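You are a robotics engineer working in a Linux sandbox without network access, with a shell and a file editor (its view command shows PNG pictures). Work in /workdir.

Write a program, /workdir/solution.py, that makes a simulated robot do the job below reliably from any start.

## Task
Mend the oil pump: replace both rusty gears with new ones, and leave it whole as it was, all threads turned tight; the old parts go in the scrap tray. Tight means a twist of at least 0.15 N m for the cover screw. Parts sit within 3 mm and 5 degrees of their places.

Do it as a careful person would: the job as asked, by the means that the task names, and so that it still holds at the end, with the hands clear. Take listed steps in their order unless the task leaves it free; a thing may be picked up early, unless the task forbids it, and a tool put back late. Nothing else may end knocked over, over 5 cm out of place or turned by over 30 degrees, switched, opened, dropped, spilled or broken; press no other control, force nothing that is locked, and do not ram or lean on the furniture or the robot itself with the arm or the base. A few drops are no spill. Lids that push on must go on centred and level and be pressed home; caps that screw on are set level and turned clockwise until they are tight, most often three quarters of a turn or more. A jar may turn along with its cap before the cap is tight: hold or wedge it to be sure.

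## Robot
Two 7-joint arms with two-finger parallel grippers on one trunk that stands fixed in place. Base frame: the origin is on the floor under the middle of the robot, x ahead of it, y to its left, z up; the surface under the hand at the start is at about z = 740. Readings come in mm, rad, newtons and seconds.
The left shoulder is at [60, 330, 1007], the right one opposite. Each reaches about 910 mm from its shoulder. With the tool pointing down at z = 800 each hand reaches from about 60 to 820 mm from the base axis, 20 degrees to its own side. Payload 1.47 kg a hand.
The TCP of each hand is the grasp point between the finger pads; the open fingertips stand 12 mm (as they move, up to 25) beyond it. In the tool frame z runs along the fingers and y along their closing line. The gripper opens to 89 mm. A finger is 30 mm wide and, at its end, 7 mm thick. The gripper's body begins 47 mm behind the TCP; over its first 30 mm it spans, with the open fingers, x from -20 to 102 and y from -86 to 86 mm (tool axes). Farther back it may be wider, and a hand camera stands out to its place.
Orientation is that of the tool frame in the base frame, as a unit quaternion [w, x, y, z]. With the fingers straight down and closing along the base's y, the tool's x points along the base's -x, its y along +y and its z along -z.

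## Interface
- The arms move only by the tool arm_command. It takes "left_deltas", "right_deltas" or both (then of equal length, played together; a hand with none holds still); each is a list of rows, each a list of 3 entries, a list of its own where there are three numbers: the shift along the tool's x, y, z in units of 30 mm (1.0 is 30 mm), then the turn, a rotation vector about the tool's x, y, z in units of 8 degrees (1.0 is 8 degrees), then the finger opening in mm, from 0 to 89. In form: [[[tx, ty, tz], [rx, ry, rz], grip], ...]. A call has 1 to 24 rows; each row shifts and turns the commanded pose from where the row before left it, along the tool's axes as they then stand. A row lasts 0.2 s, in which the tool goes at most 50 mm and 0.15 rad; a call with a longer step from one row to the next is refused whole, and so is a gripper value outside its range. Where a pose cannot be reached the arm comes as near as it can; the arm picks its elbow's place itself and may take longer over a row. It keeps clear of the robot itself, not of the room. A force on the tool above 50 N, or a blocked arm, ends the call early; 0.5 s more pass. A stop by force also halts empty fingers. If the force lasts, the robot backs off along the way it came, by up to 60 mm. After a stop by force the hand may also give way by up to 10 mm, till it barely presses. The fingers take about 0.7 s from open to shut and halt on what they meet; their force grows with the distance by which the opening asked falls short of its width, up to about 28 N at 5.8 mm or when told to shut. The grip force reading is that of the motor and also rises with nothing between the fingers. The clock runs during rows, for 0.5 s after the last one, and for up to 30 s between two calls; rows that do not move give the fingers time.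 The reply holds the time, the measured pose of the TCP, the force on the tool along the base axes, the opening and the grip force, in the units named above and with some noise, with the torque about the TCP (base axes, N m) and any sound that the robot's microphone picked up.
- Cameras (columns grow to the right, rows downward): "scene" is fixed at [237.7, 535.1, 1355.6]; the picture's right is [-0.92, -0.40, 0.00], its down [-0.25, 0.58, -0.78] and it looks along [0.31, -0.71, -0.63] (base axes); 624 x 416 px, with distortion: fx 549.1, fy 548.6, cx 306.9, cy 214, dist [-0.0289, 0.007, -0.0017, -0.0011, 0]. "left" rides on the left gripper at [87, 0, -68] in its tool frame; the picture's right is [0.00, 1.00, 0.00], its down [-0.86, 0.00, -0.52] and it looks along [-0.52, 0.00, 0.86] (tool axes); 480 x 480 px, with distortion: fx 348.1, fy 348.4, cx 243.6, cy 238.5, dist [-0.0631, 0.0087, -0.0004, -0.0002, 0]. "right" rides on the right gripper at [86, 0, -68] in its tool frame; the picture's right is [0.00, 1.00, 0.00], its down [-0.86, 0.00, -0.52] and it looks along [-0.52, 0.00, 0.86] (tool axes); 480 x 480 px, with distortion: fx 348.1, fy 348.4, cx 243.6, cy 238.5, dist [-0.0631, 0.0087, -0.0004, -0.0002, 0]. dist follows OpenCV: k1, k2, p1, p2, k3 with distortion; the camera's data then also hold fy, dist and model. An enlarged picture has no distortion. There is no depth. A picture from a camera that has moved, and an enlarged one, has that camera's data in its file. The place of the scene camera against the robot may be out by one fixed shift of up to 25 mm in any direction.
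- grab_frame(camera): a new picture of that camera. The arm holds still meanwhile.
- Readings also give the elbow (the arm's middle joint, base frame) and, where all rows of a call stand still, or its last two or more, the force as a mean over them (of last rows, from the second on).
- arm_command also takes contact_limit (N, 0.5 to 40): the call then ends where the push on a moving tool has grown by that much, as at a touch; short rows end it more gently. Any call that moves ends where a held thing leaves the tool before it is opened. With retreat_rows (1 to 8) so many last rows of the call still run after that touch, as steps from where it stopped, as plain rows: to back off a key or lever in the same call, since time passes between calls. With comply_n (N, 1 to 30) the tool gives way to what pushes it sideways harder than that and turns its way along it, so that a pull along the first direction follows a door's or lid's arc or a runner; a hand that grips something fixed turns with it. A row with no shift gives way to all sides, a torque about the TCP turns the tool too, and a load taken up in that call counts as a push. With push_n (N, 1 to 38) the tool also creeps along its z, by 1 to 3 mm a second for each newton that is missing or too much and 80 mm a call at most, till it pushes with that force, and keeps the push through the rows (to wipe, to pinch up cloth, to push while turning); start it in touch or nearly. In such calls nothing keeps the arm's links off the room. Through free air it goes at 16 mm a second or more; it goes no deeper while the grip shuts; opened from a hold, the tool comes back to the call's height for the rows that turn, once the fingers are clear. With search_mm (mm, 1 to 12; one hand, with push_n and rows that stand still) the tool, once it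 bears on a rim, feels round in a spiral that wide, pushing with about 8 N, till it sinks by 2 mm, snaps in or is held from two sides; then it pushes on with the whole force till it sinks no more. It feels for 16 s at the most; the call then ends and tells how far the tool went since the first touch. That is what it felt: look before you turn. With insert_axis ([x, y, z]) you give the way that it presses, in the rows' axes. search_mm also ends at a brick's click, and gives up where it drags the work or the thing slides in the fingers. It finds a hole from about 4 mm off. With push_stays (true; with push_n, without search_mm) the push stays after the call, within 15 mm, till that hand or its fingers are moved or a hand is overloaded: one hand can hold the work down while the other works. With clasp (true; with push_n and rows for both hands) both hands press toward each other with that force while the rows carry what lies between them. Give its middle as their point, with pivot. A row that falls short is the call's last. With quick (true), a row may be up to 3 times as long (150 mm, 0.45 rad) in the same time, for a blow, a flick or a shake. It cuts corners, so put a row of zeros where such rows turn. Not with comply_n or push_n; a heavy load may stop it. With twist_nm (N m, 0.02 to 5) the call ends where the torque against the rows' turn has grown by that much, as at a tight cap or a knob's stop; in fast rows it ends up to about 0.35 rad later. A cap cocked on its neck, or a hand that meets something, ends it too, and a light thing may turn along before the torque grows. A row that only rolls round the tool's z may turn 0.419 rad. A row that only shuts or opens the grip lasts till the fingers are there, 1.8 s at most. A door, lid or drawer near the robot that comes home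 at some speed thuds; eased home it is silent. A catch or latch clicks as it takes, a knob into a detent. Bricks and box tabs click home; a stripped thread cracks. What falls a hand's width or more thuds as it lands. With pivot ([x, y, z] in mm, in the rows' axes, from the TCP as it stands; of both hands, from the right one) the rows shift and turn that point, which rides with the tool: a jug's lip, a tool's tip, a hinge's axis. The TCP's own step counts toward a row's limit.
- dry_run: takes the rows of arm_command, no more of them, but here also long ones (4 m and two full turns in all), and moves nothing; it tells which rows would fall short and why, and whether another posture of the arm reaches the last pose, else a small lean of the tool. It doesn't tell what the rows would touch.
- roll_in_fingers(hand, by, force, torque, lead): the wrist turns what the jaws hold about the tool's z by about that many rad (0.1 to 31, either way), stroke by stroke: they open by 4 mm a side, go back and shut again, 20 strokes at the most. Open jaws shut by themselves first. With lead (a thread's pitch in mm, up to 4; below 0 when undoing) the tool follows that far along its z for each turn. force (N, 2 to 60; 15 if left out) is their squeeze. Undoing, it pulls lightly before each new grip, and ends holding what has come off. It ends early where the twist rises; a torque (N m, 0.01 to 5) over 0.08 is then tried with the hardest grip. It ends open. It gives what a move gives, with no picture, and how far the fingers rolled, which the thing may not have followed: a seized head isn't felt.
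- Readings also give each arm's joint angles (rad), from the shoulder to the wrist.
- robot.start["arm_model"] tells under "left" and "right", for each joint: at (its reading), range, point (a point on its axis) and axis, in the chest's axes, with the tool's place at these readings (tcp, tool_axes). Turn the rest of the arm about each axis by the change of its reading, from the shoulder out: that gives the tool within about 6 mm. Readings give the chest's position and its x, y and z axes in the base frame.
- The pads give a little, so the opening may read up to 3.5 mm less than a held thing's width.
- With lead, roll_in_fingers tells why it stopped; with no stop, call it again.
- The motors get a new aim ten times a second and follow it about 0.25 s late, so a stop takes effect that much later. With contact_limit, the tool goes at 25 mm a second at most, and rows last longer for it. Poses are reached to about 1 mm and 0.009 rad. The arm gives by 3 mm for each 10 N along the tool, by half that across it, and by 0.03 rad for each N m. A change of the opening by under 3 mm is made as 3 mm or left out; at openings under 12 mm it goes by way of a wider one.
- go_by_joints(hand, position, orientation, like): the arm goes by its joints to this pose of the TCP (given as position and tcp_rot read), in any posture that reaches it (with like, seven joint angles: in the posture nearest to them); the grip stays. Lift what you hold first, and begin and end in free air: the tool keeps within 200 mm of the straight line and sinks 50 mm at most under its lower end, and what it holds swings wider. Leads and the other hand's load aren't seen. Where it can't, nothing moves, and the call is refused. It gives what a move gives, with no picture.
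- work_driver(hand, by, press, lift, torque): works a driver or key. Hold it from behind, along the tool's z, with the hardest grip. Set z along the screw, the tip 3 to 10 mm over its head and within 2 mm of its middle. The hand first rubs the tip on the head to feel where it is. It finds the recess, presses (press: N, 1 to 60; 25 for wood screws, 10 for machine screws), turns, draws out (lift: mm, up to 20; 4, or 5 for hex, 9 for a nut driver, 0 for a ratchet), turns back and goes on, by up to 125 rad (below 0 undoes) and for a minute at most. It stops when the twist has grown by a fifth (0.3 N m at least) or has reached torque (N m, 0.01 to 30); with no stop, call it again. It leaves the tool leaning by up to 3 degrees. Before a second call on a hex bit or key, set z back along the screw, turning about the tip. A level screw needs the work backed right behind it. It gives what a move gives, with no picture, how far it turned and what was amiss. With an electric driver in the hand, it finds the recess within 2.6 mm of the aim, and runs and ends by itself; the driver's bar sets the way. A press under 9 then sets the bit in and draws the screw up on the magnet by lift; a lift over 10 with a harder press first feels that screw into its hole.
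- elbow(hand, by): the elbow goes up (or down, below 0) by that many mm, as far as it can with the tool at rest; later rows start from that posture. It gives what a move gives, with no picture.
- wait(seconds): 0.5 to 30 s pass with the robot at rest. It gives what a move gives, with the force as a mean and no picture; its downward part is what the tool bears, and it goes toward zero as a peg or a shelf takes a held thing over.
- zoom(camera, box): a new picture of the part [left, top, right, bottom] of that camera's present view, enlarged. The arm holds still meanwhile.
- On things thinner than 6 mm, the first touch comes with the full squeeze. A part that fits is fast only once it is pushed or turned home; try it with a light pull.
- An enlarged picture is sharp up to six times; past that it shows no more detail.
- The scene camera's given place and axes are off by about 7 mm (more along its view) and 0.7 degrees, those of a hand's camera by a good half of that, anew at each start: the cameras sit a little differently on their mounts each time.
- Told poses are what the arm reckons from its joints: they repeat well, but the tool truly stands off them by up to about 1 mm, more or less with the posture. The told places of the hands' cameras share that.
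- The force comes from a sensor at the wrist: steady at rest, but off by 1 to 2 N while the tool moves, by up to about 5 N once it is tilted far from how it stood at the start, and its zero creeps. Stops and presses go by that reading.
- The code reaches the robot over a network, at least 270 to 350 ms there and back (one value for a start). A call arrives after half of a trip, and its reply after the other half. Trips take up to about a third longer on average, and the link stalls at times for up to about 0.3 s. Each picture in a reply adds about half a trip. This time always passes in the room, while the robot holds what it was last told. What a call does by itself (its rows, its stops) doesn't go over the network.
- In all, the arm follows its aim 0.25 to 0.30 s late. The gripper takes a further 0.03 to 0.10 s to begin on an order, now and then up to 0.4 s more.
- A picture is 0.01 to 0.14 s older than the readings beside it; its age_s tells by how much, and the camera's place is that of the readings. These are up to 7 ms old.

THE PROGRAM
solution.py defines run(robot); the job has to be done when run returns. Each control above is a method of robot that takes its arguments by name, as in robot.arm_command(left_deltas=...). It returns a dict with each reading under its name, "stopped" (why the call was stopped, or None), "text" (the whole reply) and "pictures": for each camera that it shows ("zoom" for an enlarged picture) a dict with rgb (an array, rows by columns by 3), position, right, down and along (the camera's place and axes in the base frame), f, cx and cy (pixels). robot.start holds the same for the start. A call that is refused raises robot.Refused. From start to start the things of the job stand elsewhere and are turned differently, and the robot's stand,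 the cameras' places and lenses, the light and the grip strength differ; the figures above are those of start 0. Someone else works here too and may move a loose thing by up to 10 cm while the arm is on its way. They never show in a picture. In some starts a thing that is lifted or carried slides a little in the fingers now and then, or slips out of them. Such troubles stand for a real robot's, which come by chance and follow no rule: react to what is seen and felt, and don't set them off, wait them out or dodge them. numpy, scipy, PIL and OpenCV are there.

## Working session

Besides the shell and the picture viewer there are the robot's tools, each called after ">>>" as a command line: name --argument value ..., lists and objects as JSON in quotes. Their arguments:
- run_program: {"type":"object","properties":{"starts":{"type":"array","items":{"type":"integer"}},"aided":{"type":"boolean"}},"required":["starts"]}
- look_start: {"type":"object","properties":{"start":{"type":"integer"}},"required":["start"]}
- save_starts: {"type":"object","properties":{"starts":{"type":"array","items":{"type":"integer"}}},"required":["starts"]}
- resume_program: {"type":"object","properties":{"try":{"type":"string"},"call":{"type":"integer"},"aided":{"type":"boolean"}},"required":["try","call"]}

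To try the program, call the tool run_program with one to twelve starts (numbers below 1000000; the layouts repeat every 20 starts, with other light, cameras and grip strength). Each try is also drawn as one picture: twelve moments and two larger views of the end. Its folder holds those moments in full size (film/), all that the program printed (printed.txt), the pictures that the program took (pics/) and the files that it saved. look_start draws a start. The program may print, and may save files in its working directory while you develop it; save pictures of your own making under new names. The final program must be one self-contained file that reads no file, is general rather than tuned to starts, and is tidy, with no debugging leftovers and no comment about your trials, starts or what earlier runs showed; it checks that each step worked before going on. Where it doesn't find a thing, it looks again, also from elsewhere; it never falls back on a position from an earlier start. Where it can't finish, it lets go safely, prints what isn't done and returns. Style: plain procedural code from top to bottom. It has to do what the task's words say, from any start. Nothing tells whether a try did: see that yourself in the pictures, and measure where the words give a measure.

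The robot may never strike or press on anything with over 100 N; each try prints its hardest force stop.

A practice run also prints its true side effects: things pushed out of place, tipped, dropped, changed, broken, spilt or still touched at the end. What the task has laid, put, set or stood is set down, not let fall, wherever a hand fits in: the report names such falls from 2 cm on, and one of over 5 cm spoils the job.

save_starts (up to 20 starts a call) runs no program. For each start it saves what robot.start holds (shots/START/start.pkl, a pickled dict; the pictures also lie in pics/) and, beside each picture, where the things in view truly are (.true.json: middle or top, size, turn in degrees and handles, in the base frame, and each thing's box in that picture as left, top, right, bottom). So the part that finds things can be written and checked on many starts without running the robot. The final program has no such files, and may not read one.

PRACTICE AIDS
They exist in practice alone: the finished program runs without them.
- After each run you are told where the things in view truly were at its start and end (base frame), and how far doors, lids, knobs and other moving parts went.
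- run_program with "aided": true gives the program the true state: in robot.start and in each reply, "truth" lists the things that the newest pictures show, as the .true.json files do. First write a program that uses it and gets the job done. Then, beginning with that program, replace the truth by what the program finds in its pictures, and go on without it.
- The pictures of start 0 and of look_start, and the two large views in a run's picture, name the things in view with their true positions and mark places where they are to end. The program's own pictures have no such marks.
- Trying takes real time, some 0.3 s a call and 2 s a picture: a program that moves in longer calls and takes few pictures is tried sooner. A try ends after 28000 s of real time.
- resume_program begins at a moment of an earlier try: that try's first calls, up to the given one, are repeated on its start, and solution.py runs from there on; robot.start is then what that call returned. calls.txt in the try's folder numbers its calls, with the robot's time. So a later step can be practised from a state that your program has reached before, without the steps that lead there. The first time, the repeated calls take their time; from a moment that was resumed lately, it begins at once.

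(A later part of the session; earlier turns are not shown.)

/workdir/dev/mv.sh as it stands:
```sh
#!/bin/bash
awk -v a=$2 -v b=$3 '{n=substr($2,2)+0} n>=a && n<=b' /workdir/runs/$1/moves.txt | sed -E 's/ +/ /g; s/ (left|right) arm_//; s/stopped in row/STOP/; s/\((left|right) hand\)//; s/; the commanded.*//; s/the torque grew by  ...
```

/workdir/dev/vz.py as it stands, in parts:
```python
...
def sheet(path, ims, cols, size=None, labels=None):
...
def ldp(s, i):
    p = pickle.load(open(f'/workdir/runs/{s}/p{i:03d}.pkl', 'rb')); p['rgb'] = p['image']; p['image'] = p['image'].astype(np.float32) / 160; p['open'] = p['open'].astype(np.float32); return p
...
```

```bash
cd /workdir; for s in 60 75 43 52 54 56 57 59; do echo "## $s"; grep -E "INJECT|Setback|fell_on|look_round|SOUND|force" runs/032_start$s/printed.txt | cut -c1-135 | uniq | head -24; done; cat dev/lg.sh dev/sm.py
```

```text
## 60
 569.1 #250    INJECT ('plate', 'set_down')
Setback: the plate has left the fingers.
 584.3 #260    look_round_for plate PLATE pic [50, 51] share 0.86 [323.5, 85.2, 739.3] yaw -92.9 tilt 0.0 n   17.4s
Setback: the plate is no longer where it was.
 600.3 #271    look_round_for plate PLATE pic [53, 54] share 0.77 [282.4, 4.9, 738.5] yaw -93.0 tilt 0.0 n   13.1s
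 663.8 #306    INJECT ('old gear 2', 'scrap')
Setback: the old gear 2 has left the fingers.
 748.9 #353    INJECT ('plate', 'put_in')
Setback: the plate has left the fingers.
 760.1 #360    fell_on_something plate PLATE pic [70, 71] share 0.67 [499.4, -70.0, 796.4] yaw -90.3 tilt 0.4 n   12.1s
## 75
 137.7 #64    INJECT ('new gear 1', 'set_down')
Setback: the new gear 1 has left the fingers.
 301.7 #141    INJECT ('new gear 2', 'set_down')
Setback: the new gear 2 has left the fingers.
 709.7 #299    INJECT ('cover', 'set_down')
Setback: the cover has left the fingers.
 724.0 #306    look_round_for cover COVER pic [62, 63] share 0.83 [528.3, 254.0, 738.2] yaw -60.0 tilt 0.0 n   27.6s
 761.3 #325    INJECT ('plate', 'set_down')
Setback: the plate has left the fingers.
 775.0 #332    look_round_for plate PLATE pic [67, 68] share 0.90 [500.1, 87.8, 737.8] yaw -76.1 tilt 0.0 n   19.9s
 896.1 #397    INJECT ('new gear 2', 'put_in')
Setback: the new gear 2 has left the fingers.
 912.4 #405    fell_on_something new gear 2 GEAR_SEATED pic [80, 81] share 0.83 [650.3, 16.1, 786.9] yaw 36.3 tilt 0.2 n   16.3s
 980.2 #442    INJECT ('cover', 'put_in')
Setback: the cover has left the fingers.
Setback: the left hand did not get to its goal (stopped in row 3 (left hand): the held thing left the tool; the commanded pose is now t
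 994.7 #450    fell_on_something cover COVER pic [89, 90] share 0.74 [650.2, 30.6, 801.9] yaw -90.6 tilt 0.5 n   9.5s
Setback: could not take the cover: it did not come up.
1021.4 #465    fell_on_something cover COVER pic [92, 93] share 0.71 [650.8, 30.5, 801.9] yaw -90.3 tilt 0.3 n   10.7s
Setback: could not take the cover: it did not come up.
1050.5 #481    fell_on_something cover COVER pic [95, 96] share 0.72 [650.6, 30.8, 802.2] yaw -90.4 tilt 0.5 n   9.5s
Setback: no hand has room to take the cover.
## 43
 144.0 #73    INJECT ('new gear 1', 'set_down')
Setback: the new gear 1 has left the fingers.
 522.1 #240    INJECT ('old gear 2', 'scrap')
Setback: the old gear 2 has left the fingers.
 593.6 #283    INJECT ('new gear 2', 'put_in')
Setback: the new gear 2 has left the fingers.
 611.0 #294    fell_on_something new gear 2 GEAR_SEATED pic [46, 47] share 0.88 [599.7, 15.1, 786.5] yaw 37.6 tilt 0.2 n   17.1s
## 52
 447.0 #192    INJECT ('plate', 'set_down')
Setback: the plate has left the fingers.
 466.0 #203    look_round_for plate PLATE pic [30, 31] share 0.88 [366.2, 135.9, 738.4] yaw -88.6 tilt 0.0 n   20.1s
 614.0 #288    INJECT ('new gear 2', 'put_in')
Setback: the new gear 2 has left the fingers.
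 632.4 #299    fell_on_something new gear 2 GEAR_SEATED pic [43, 44] share 0.82 [499.4, 65.0, 787.5] yaw -0.1 tilt 0.2 n   14.7s
 684.8 #329    INJECT ('plate', 'put_in')
Setback: the plate has left the fingers.
 704.4 #340    fell_on_something plate PLATE pic [49, 50] share 0.76 [499.7, 79.9, 796.1] yaw -90.4 tilt 0.8 n   29.0s
## 54
 126.0 #66    INJECT ('new gear 1', 'set_down')
Setback: the new gear 1 has left the fingers.
Setback: the key does not go in.
 827.3 #407    INJECT ('plate', 'set_down')
Setback: the plate has left the fingers.
 846.4 #418    look_round_for plate PLATE pic [63, 64] share 0.75 [354.1, -157.2, 739.5] yaw -30.3 tilt 0.0 n   13.5s
Setback: the new gear 1 has left the fingers.
 959.5 #491    fell_on_something new gear 1 GEAR_SEATED pic [73, 74] share 0.22 [506.9, 91.5, 795.9] yaw 47.9 tilt 2.9 n   13.9s
Setback: the new gear 1 is not to be seen.
1159.1 #621    fell_on_something new gear 1 GEAR_SEATED pic [99, 100] share 0.22 [506.7, 92.3, 795.2] yaw 48.8 tilt 2.7 n   17.8s
Setback: the new gear 1 is not to be seen.
## 56
Setback: the plate has left the fingers.
 430.1 #181    look_round_for plate PLATE pic [36, 37] share 0.87 [404.8, -22.4, 737.5] yaw -90.3 tilt 0.0 n   14.8s
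Setback: no hand has room to take the plate.
Setback: could not take the plate: the fingers shut to 0 mm.
 454.1 #194    look_round_for plate PLATE pic [39, 40] share 0.89 [403.4, -21.3, 737.0] yaw -91.2 tilt 0.0 n   14.5s
 468.0 #200    STOP stopped in row 1 (right hand): the force on the tool passed its limit at 50 N (the readings are from after the stop
Setback: could not take the plate: the fingers shut to 0 mm.
 479.4 #208    look_round_for plate PLATE pic [42, 43] share 0.91 [393.7, -17.6, 738.5] yaw -92.6 tilt 0.0 n   12.6s
Setback: the new gear 2 is no longer where it was.
 810.3 #396    INJECT ('plate', 'put_in')
Setback: the plate has left the fingers.
 828.2 #407    fell_on_something plate PLATE pic [75, 76] share 0.70 [499.0, -69.9, 796.6] yaw -89.3 tilt 1.2 n   25.7s
 879.6 #439    INJECT ('cover', 'put_in')
Setback: the cover has left the fingers.
 897.9 #450    fell_on_something cover COVER pic [81, 82] share 0.76 [499.1, -69.9, 802.1] yaw -90.6 tilt 0.7 n   20.0s
Setback: could not take the cover: it did not come up.
 928.7 #471    fell_on_something cover COVER pic [84, 85] share 0.75 [499.2, -70.1, 802.5] yaw -90.6 tilt 0.9 n   18.6s
Setback: could not take the cover: it did not come up.
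 963.0 #492    fell_on_something cover COVER pic [87, 88] share 0.68 [499.2, -70.4, 802.9] yaw -90.9 tilt 1.0 n   11.7s
Setback: no hand has room to take the cover.
## 57
Setback: the key is no longer where it was.
 117.9 #62    look_round_for key KEY_BLOCK pic [18, 19] share 0.71 [317.4, -304.6, 736.7] yaw -91.3 tilt 0.0 n   14.3s
 395.0 #161    INJECT ('cover', 'set_down')
Setback: the cover has left the fingers.
 408.0 #168    look_round_for cover COVER pic [35, 36] share 0.79 [365.9, 0.0, 739.1] yaw -61.8 tilt 0.0 n   19.8s
 497.6 #216    INJECT ('old gear 2', 'scrap')
Setback: the old gear 2 has left the fingers.
 532.5 #233    INJECT ('new gear 1', 'put_in')
Setback: the new gear 1 has left the fingers.
 546.0 #240    fell_on_something new gear 1 GEAR_SEATED pic [48, 49] share 0.46 [496.7, -55.3, 803.0] yaw 19.8 tilt 6.6 n   14.1s
 617.0 #278    INJECT ('new gear 2', 'put_in')
Setback: the new gear 2 has left the fingers.
 630.0 #285    fell_on_something new gear 2 GEAR_SEATED pic [54, 55] share 0.77 [500.1, -84.5, 787.6] yaw 82.3 tilt 0.3 n   10.0s
 670.7 #307    INJECT ('plate', 'put_in')
Setback: the plate has left the fingers.
 684.1 #314    fell_on_something plate PLATE pic [60, 61] share 0.72 [500.3, -69.3, 796.0] yaw -89.2 tilt 0.3 n   27.9s
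Setback: the key does not go in.
## 59
Setback: could not take the old gear 1: it did not come up.
 446.5 #188    INJECT ('old gear 1', 'scrap')
Setback: the old gear 1 has left the fingers.
 479.8 #203    INJECT ('old gear 2', 'scrap')
Setback: the old gear 2 has left the fingers.
 516.1 #218    INJECT ('new gear 1', 'put_in')
Setback: the new gear 1 has left the fingers.
 529.1 #225    fell_on_something new gear 1 GEAR_SEATED pic [42, 43] share 0.81 [599.8, -5.7, 786.7] yaw -28.9 tilt 0.1 n   13.3s
 596.8 #263    INJECT ('plate', 'put_in')
Setback: the plate has left the fingers.
 610.6 #270    fell_on_something plate PLATE pic [51, 52] share 0.68 [599.9, -20.4, 796.5] yaw -89.7 tilt 1.2 n   10.3s
 652.4 #294    INJECT ('cover', 'put_in')
Setback: the cover has left the fingers.
 665.8 #301    fell_on_something cover COVER pic [57, 58] share 0.74 [599.9, -20.3, 801.9] yaw -89.5 tilt 0.4 n   11.3s
Setback: could not take the cover: it did not come up.
 690.7 #316    fell_on_something cover COVER pic [60, 61] share 0.71 [600.1, -19.9, 802.0] yaw -89.6 tilt 0.5 n   24.5s
#!/bin/bash
# lg.sh run [from-step [to-step]] : compact log
f=/workdir/runs/$1/printed.txt
sed -n "/== step ${2:-0} /,/== step ${3:-99} /p" $f | grep -v "truth\|measure_pump\|  HEAD pic" | sed -E 's/ +/ /g; s/pic \[[0-9, ]*\] //; s/stopped in row//; s/the commanded pose.*//; s/ [0-9.]+s$//; s/ n $//' | cut -c1-${W:-170}
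"""sm.py run... : one-screen summary of dev runs"""
import sys, re, glob
import numpy as np
for run in sorted(sum([glob.glob('/workdir/runs/%s*' % a) for a in sys.argv[1:]], [])):
    L = open(run + '/printed.txt').read().split('\n')
    print('##', run.split('/')[-1], [l for l in L if 'mended' in l or 'Not done' in l or 'Traceback' in l], L[-2][:40])
    step = 0; out = []
    for l in L:
        l = re.sub(' +', ' ', l)
        m = re.search(r'== step (\d+)', l)
        if m: step = int(m.group(1))
        if 'Setback' in l or 'SOUND' in l or ('STOP' in l and 'torque grew' not in l): out.append('s%d %s' % (step, l[:130]))
        m = re.search(r'measure_hold +(\w+) .*share ([\d.]+).* n \[(.*)\]', l)
        if m:
            n = np.array(eval(m.group(3)))
            if np.abs(n[:3]).max() > 2 or np.abs(n[3:5]).max() > 2.5 or float(m.group(2)) < 0.4: out.append('s%d hold %s %s %s' % (step, m.group(1), m.group(2), n.round(1).tolist()))
        m = re.search(r'press_home (.*) calls (\d+) (.*) tip', l)
        if m and int(m.group(2)) > 2: out.append('s%d press %s x%s' % (step, m.group(1), m.group(2)))
        m = re.search(r'(measure_pump|measure_loose|put_in|seated_gear|camera_error|match_key|sight_screw HEAD)(.*?) pic.*share ([\d.]+)', l)
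        if m and float(m.group(3)) < 0.52: out.append('s%d low %s%s %s' % (step, m.group(1), m.group(2), m.group(3)))
    print('  ' + '; '.join(out))
    T = '\n'.join(L)
    print('  bites %d missed %d; takes %d; snug %s' % (T.count('next_bite'), T.count('next_bite False'), len(re.findall(r'# *\d+ +take ', T)), re.findall(r'snug (\w+ T [-\d.]+)', T)),
          'rises', re.findall(r'sight_screw rise ([-\d.]+)', T))
```

```bash
cd /workdir && W=170 dev/lg.sh 032_start54 17 18 | head -12; dev/mv.sh 032_start54 472 484 | cut -c1-210; echo; W=170 dev/lg.sh 032_start56 13 14 | head -32; dev/mv.sh 032_start56 166 222 | grep -v "wait\|elbo" | cut -c1-200
```

```text
 929.0 #471 == step 17 fit_gear (-1,) real 1834
 935.2 #476 measure_loose new gear 1 GEAR share 0.81 [352.8, 94.3, 764.4] yaw 24.1 tilt 0.2 n
 941.4 #479 take new gear 1 by left opening 28 w 12.0 lean 0 hold [ 0.2 -0. 36.3]
 944.9 #481 STOP  8 (left hand): the held thing left the tool; 
Setback: the new gear 1 has left the fingers.
 959.5 #491 fell_on_something new gear 1 GEAR_SEATED share 0.22 [506.9, 91.5, 795.9] yaw 47.9 tilt 2.9 n
 988.5 #511 match_gear GEAR share 0.09 [664.0, -23.4, 761.2] yaw 42.1 tilt 44.4 n [(0, 0.06), (44, 0.09), (91, 0.08), (122, 0.08), (179, 0.08), (90, 0.06)]
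1003.7 #521 match_gear GEAR share 0.13 [558.7, 160.2, 764.2] yaw 46.5 tilt 1.0 n [(1, 0.13), (44, 0.12), (90, 0.11), (125, 0.11), (179, 0.09), (89, 0.12)]
1019.1 #531 match_gear GEAR share 0.15 [521.5, 176.5, 757.7] yaw 168.4 tilt 86.1 n [(1, 0.14), (44, 0.12), (86, 0.15), (127, 0.13), (178, 0.13), (86, 0.15)]
Setback: the new gear 1 is not to be seen.
1049.1 #551 match_gear GEAR share 0.16 [266.2, 191.4, 757.5] yaw 5.9 tilt 85.3 n [(2, 0.1), (43, 0.11), (90, 0.15), (125, 0.1), (178, 0.08), (85, 0.16)]
1065.2 #561 match_gear GEAR share 0.10 [264.0, 143.0, 757.7] yaw 81.3 tilt 87.3 n [(1, 0.09), (45, 0.09), (87, 0.1), (124, 0.09), (179, 0.09), (87, 0.08)]
 930.2 #472 left elbo rows 0 {'hand': 'left','by': 250} p [403.7,221.0,805.0] roll 107.5 lean 0.1 F [-0.4,0.5,-0.1] T [-0.06,-0.03,0.03] w 28.1 gf 0 j [-121,3,138,151,-5,32,-69] bend 32 | | left hand 
 932.7 #473 rows 8 p [353.4,94.8,829.6] roll 114.3 lean 0.4 F [-0.5,0.4,-0.1] T [-0.05,-0.04,0.03] w 28.1 gf 0 j [-108,5,147,147,-5,37,-62] bend 37 | | 
 933.9 #474 left elbo rows 0 {'hand': 'left','by': 250} p [353.5,94.7,830.0] roll 114.3 lean 0.3 F [-0.4,0.4,-0.1] T [-0.05,-0.04,0.03] w 28.1 gf 0 j [-108,5,147,147,-5,37,-62] bend 37 | | left hand o
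 935.2 #475 left wait rows 0 {'seconds': 0.5} p [353.5,94.7,829.9] roll 114.3 lean 0.3 F [-0.4,0.4,-0.1] T [-0.05,-0.03,0.04] w 28.1 gf 0 j [-108,5,147,147,-5,37,-62] bend 37 | | 
 937.7 #477 rows 6 {'cl': 4} p [352.6,94.7,800.6] roll 113.8 lean 0.2 F [-0.6,0.1,-0.2] T [-0.01,-0.06,0.02] w 28.1 gf 0 j [-107,-1,145,148,1,32,-67] bend 31 | | 
 939.1 #478 rows 1 p [352.6,94.6,800.8] roll 113.8 lean 0.2 F [-0.6,0.2,0.0] T [-0.04,-0.04,0.03] w 12.0 gf 28 j [-107,-1,145,148,1,32,-67] bend 31 | | 
 941.4 #479 rows 1 {'cl': 10} p [352.4,93.9,837.1] roll 113.9 lean 0.2 F [-0.5,0.3,-1.7] T [-0.04,-0.06,0.03] w 12.0 gf 28 j [-106,6,144,147,-6,39,-62] bend 38 | | 
 942.5 #480 left elbo rows 0 {'hand': 'left','by': 250} p [352.5,94.0,836.9] roll 113.9 lean 0.2 F [-0.5,0.4,-1.8] T [-0.04,-0.05,0.02] w 12.0 gf 28 j [-106,6,144,147,-6,39,-62] bend 38 | | left hand 
 944.9 #481 rows 8 p [500.6,96.5,866.2] roll 133.1 lean 0.3 F [-0.4,0.4,-0.1] T [-0.05,-0.04,0.02] w 0.0 gf 21 j [-118,-15,144,118,12,50,-56] bend 48 | STOP 8 : the held thing left the tool
 946.1 #482 left elbo rows 0 {'hand': 'left','by': 250} p [500.4,96.2,866.3] roll 133.1 lean 0.4 F [-0.4,0.4,-0.1] T [-0.05,-0.03,0.03] w 0.0 gf 22 j [-118,-15,144,119,12,50,-56] bend 49 | | left hand
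 950.0 #483 rows 15 p [500.7,95.7,935.1] roll 34.8 lean 0.2 F [-0.2,0.5,-0.4] T [-0.07,-0.02,0.03] w 79.6 gf 0 j [-124,-8,151,114,5,59,-149] bend 59 | | 
 951.1 #484 left elbo rows 0 {'hand': 'left','by': 250} p [500.6,95.8,935.0] roll 34.9 lean 0.2 F [-0.3,0.5,-0.3] T [-0.07,-0.02,0.03] w 79.6 gf 0 j [-124,-8,151,114,5,59,-148] bend 59 | | left hand o

 406.6 #168 == step 13 lay_aside ('plate',) real 838
 417.8 #174 take plate by right opening 70 w 54.0 lean 0 hold [ 0.4 0. 23.4]
 420.7 #175 STOP  4 (right hand): the held thing left the tool; 
Setback: the plate has left the fingers.
 430.1 #181 look_round_for plate PLATE share 0.87 [404.8, -22.4, 737.5] yaw -90.3 tilt 0.0 n
Setback: no hand has room to take the plate.
Setback: no hand has room to take the plate.
Setback: no hand has room to take the plate.
 435.6 #184 measure_loose plate PLATE share 0.75 [405.3, -22.4, 739.8] yaw -90.2 tilt 0.0 n
Setback: could not take the plate: the fingers shut to 0 mm.
 454.1 #194 look_round_for plate PLATE share 0.89 [403.4, -21.3, 737.0] yaw -91.2 tilt 0.0 n
 463.9 #198 measure_loose plate PLATE share 0.76 [403.8, -20.7, 739.5] yaw -91.5 tilt 0.0 n
 468.0 #200 STOP  1 (right hand): the force on the tool passed its limit at 50 N (the readings are from after the stop); 
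Setback: could not take the plate: the fingers shut to 0 mm.
 479.4 #208 look_round_for plate PLATE share 0.91 [393.7, -17.6, 738.5] yaw -92.6 tilt 0.0 n
 484.9 #211 measure_loose plate PLATE share 0.78 [394.5, -17.0, 739.3] yaw -92.7 tilt 0.0 n
 494.1 #216 take plate by right opening 70 w 54.0 lean 0 hold [-0. 0. 22.2]
 500.2 #219 measure_hold PLATE share 0.77 [364.6, 139.3, 769.1] yaw -30.0 tilt 0.4 n [0.38, -0.0, -0.19, -0.48, 0.33, 0.21]
 505.5 #222 rest_on at [365. 140. 762.] dz 0.2 lean 0
 505.5 #222 == step 14 note_old_gears () real 992
 403.0 #166 rows 1 p [392.6,-249.8,776.0] roll 256.6 lean 0.1 F [-0.7,0.6,-2.0] T [-0.08,-0.12,0.01] w 54.0 gf 28 j [12,0,1,155,0,25,-77] bend 25 | | 
 405.1 #167 rows 7 {'cl': 3} p [392.7,-251.5,765.5] roll 257.0 lean 0.2 F [-0.5,0.6,-2.0] T [-0.07,-0.08,0.01] w 54.0 gf 28 j [12,2,1,155,0,23,-77] bend 22 | STOP 7 : touch
 406.6 #168 rows 1 p [393.1,-251.4,765.8] roll 256.9 lean 0.1 F [-0.5,0.5,0.3] T [-0.06,-0.08,0.0] w 69.5 gf 0 j [12,2,1,155,0,23,-77] bend 22 | | 
 409.6 #169 rows 10 p [498.7,-68.4,848.6] roll 238.9 lean 0.2 F [-0.3,0.5,0.1] T [-0.04,-0.09,0.0] w 69.5 gf 0 j [22,17,10,117,-4,47,-56] bend 47 | | 
 413.6 #172 rows 6 {'cl': 4} p [499.6,-70.7,820.2] roll 239.6 lean 0.1 F [-0.6,0.5,0.3] T [-0.05,-0.11,0.01] w 69.5 gf 0 j [21,19,10,118,-5,43,-56] bend 42 | | 
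 415.5 #173 rows 1 p [498.9,-70.4,819.6] roll 239.5 lean 0.2 F [-0.3,0.7,0.2] T [-0.07,-0.07,0.0] w 54.0 gf 28 j [21,19,10,118,-5,43,-56] bend 42 | | 
 417.8 #174 rows 1 {'cl': 10} p [499.3,-70.4,856.3] roll 239.5 lean 0.2 F [-0.7,0.4,-2.0] T [-0.06,-0.12,0.01] w 54.0 gf 28 j [21,16,10,117,-4,48,-57] bend 48 | | 
 420.7 #175 rows 11 p [445.6,13.9,854.6] roll 252.3 lean 0.1 F [-0.2,0.3,-0.1] T [-0.04,-0.04,0.0] w 0.0 gf 15 j [26,17,17,115,-7,48,-67] bend 48 | STOP 4 : the held thing left the tool
 424.1 #176 rows 11 p [445.3,14.7,1029.9] roll 325.3 lean 0.2 F [-0.8,0.5,0.1] T [-0.05,-0.11,0.01] w 80.0 gf 0 j [19,8,25,98,-4,75,-143] bend 75 | | 
 428.8 #179 rows 10 p [445.3,14.5,1029.6] roll 249.7 lean 0.1 F [-0.5,0.2,0.2] T [-0.03,-0.09,0.01] w 80.0 gf 0 j [23,8,21,98,-3,75,-67] bend 75 | | 
 434.2 #182 rows 8 p [404.5,-8.7,793.5] roll 227.1 lean 0.2 F [-0.3,0.4,0.3] T [-0.05,-0.07,0.02] w 62.0 gf 0 j [25,17,18,128,-9,36,-41] bend 36 | | 
 438.4 #185 rows 7 {'cl': 4} p [405.2,-7.6,764.0] roll 226.6 lean 0.2 F [-2.0,0.4,2.9] T [-0.04,-0.19,0.01] w 62.0 gf 0 j [26,21,16,128,-12,32,-38] bend 31 | | 
 440.4 #186 rows 1 p [404.9,-5.9,769.8] roll 226.5 lean 0.1 F [-4.9,0.9,13.6] T [-0.12,0.06,-0.01] w 0.0 gf 22 j [26,21,17,128,-11,33,-39] bend 32 | | 
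 442.9 #187 rows 1 p [405.2,-6.7,769.3] roll 226.4 lean 0.0 F [-0.5,0.4,0.2] T [-0.05,-0.09,0.0] w 62.0 gf 0 j [26,21,17,128,-11,33,-39] bend 32 | | 
 443.9 #188 rows 1 p [404.6,-8.3,793.2] roll 226.5 lean 0.2 F [-0.6,0.2,0.2] T [-0.03,-0.1,0.0] w 62.0 gf 0 j [25,17,18,128,-9,36,-40] bend 35 | | 
 448.0 #189 rows 14 p [406.4,-22.5,1029.3] roll 325.4 lean 0.4 F [-0.3,0.5,0.1] T [-0.06,-0.05,0.0] w 80.0 gf 0 j [18,-3,23,110,1,73,-146] bend 72 | | 
 452.8 #192 rows 10 p [404.7,-21.5,1029.8] roll 249.9 lean 0.3 F [-0.6,0.7,0.0] T [-0.08,-0.09,0.0] w 80.0 gf 0 j [17,-3,25,110,2,73,-71] bend 73 | | 
 461.1 #195 rows 24 p [403.5,-7.8,814.0] roll 53.4 lean 0.3 F [-0.7,0.5,0.3] T [-0.04,-0.09,0.0] w 62.0 gf 0 j [26,14,17,127,-6,39,131] bend 39 | | 
 462.5 #196 rows 3 p [403.5,-7.2,793.2] roll 45.3 lean 0.2 F [-0.6,0.3,0.1] T [-0.03,-0.09,0.0] w 62.0 gf 0 j [28,17,15,128,-7,36,140] bend 35 | | 
 466.8 #199 rows 7 {'cl': 4} p [403.5,-6.2,764.3] roll 45.1 lean 0.1 F [-1.7,0.0,2.5] T [-0.07,-0.18,-0.02] w 62.0 gf 0 j [29,21,14,128,-9,32,141] bend 31 | | 
 468.0 #200 rows 1 p [405.8,-5.2,769.8] roll 45.1 lean 0.5 F [-1.7,-1.0,3.6] T [-0.1,-0.05,-0.02] w 0.0 gf 20 j [29,20,14,128,-9,32,142] bend 31 | STOP 1 : the force on the tool passed its limit at 50
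 469.4 #201 rows 1 p [405.4,-5.0,769.0] roll 45.2 lean 0.7 F [-1.3,0.3,-0.2] T [-0.07,-0.06,0.01] w 61.6 gf 0 j [29,21,14,128,-9,32,141] bend 31 | | stops so far: 1,the hardest at 50 N
 470.6 #202 rows 1 p [405.5,-4.6,798.6] roll 45.0 lean 0.7 F [-0.7,0.6,0.2] T [-0.07,-0.1,0.0] w 61.6 gf 0 j [28,16,15,128,-7,36,140] bend 35 | | stops so far: 1,the hardest at 50 N
 473.3 #203 rows 8 p [403.7,-20.5,1031.0] roll 35.1 lean 0.4 F [-0.5,0.3,-0.1] T [-0.04,-0.09,-0.01] w 79.6 gf 0 j [27,-3,15,110,1,73,144] bend 73 | | stops so far: 1,the hardest at 50 N
 478.1 #206 rows 10 p [403.4,-19.6,1029.6] roll 109.7 lean 0.3 F [-0.5,0.4,0.3] T [-0.06,-0.08,0.0] w 80.0 gf 0 j [28,-3,14,110,1,73,69] bend 73 | | stops so far: 1,the hardest at 50 N
 483.5 #209 rows 10 p [393.3,-18.2,792.4] roll 44.6 lean 0.2 F [-0.4,0.5,0.1] T [-0.05,-0.08,0.0] w 69.5 gf 0 j [31,15,12,131,-6,35,140] bend 34 | | stops so far: 1,the hardest at 50 N
 486.4 #212 rows 1 p [393.8,-17.0,793.5] roll 44.0 lean 0.2 F [-0.6,0.3,0.2] T [-0.03,-0.1,-0.01] w 69.9 gf 0 j [31,15,12,131,-6,35,140] bend 35 | | stops so far: 1,the hardest at 50 N
 490.0 #214 rows 7 {'cl': 4} p [394.7,-17.2,762.0] roll 44.1 lean 0.2 F [-0.6,0.4,0.1] T [-0.04,-0.1,0.0] w 69.9 gf 0 j [32,19,11,131,-7,30,141] bend 30 | | stops so far: 1,the hardest at 50 N
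 491.8 #215 rows 1 p [394.8,-17.2,762.2] roll 44.2 lean 0.4 F [-0.9,-0.3,0.5] T [0.02,-0.05,0.02] w 54.0 gf 28 j [31,19,11,131,-7,30,141] bend 29 | | stops so far: 1,the hardest at 50 N
 494.1 #216 rows 1 {'cl': 10} p [395.0,-16.7,799.1] roll 44.2 lean 0.3 F [-0.3,0.3,-1.9] T [-0.03,-0.07,0.0] w 54.0 gf 28 j [31,14,12,131,-5,36,139] bend 35 | | stops so far: 1,the hardest at 50 N
 498.8 #217 rows 12 p [364.6,139.9,791.6] roll 93.0 lean 0.3 F [-0.5,0.6,-1.4] T [-0.06,-0.09,0.01] w 54.0 gf 27 j [37,32,22,106,-16,45,98] bend 43 | | stops so far: 1,the hardest at 50 N
 502.0 #220 rows 1 p [364.7,140.5,771.4] roll 93.0 lean 0.3 F [-0.3,0.4,-1.7] T [-0.04,-0.05,0.0] w 54.0 gf 28 j [38,34,21,106,-17,42,98] bend 41 | | stops so far: 1,the hardest at 50 N
 504.2 #221 rows 7 {'cl': 3} p [365.9,140.4,762.3] roll 93.1 lean 0.3 F [-0.5,0.5,-1.7] T [-0.06,-0.08,0.0] w 54.0 gf 28 j [38,36,20,106,-17,41,98] bend 40 | STOP 7 : touch
 505.5 #222 rows 1 p [365.9,140.5,762.6] roll 93.1 lean 0.3 F [-0.5,0.4,0.4] T [-0.05,-0.08,0.0] w 69.5 gf 0 j [38,36,20,106,-17,41,98] bend 40 | | stops so far: 1,the hardest at 50 N
```

```bash
cd /workdir && ls runs/032_start56/f0{38,43,44,75}*.jpg runs/032_start59/f0*PLATE_*.jpg runs/032_start54/f07[34]*.jpg; cat > /tmp/o2.py <<'EOF'
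exec(open('/workdir/dev/vz.py').read())
ims=[];lab=[]
for r,i in (('032_start56',38),('032_start56',44),('032_start56',79),('032_start60',55),('032_start54',73),('032_start54',74)):
    p=ldp(r,i); ims.append(p['rgb']); lab.append('%s %d'%(r[-2:],i))
sheet('/workdir/v/out.png', ims, 3, 440, lab)
print([t for t in ldp('032_start54',73)['truth'] if t['name']=='new gear'])
EOF
python3 /tmp/o2.py
```

```text
runs/032_start54/f073_GEAR_SEATED_21.jpg
runs/032_start54/f074_GEAR_SEATED_21.jpg
runs/032_start56/f038_PLATE_75.jpg
runs/032_start56/f043_PLATE_90.jpg
runs/032_start56/f044_PLATE_77.jpg
runs/032_start56/f075_PLATE_70.jpg
runs/032_start59/f032_PLATE_76.jpg
runs/032_start59/f050_PLATE_68.jpg
runs/032_start59/f051_PLATE_67.jpg
runs/032_start59/f052_PLATE_67.jpg
runs/032_start59/f053_PLATE_68.jpg
runs/032_start59/f054_PLATE_68.jpg
runs/032_start59/f055_PLATE_72.jpg
[{'name': 'new gear', 'centre': [415.0, 70.0, 764.0], 'size': [36.0, 34.0, 49.0], 'yaw': 180.0, 'tilt': 0, 'foot_top_z': [740.0, 789.0]}, {'name': 'new gear', 'centre': [501.0, 65.0, 798.0], 'size': [36.0, 34.0, 49.0], 'yaw': 77.0, 'tilt': 147, 'foot_top_z': [768.0, 828.0]}]
```

View /workdir/v/out.png

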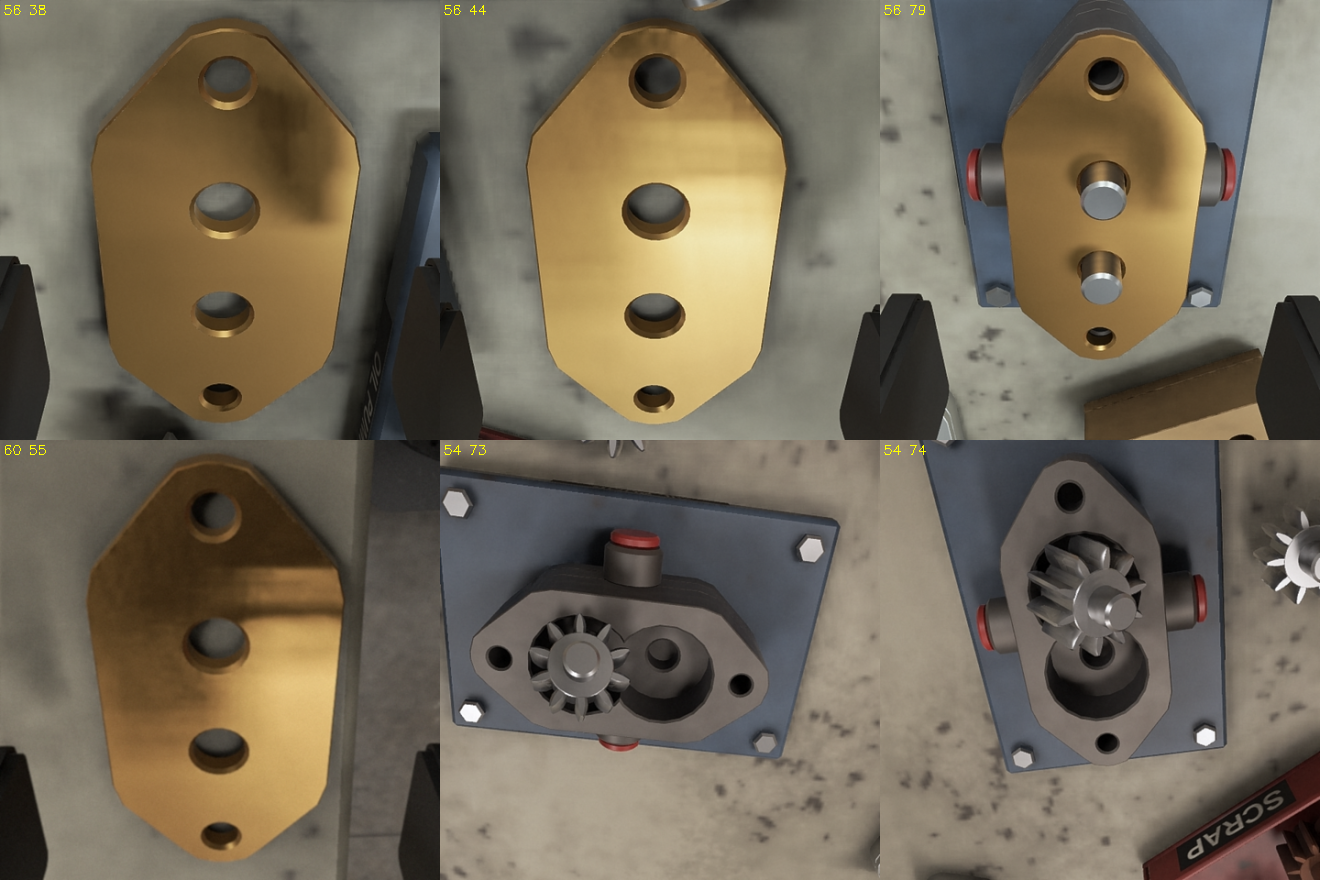

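```bash
cd /workdir && wc -l src/*.py && ls runs | tail -20
```

```text
  162 src/a_geometry.py
  152 src/b_seeing.py
   79 src/c_models.py
   94 src/d_finding.py
  261 src/e_motion.py
  401 src/f_handling.py
  387 src/g_job.py
 1536 total
029_start28
029_start30
029_start33
030_start40
030_start42
030_start45
030_start46
030_start49
030_start51
030_start55
030_start58
031_start55
032_start43
032_start52
032_start54
032_start56
032_start57
032_start59
032_start60
032_start75
```

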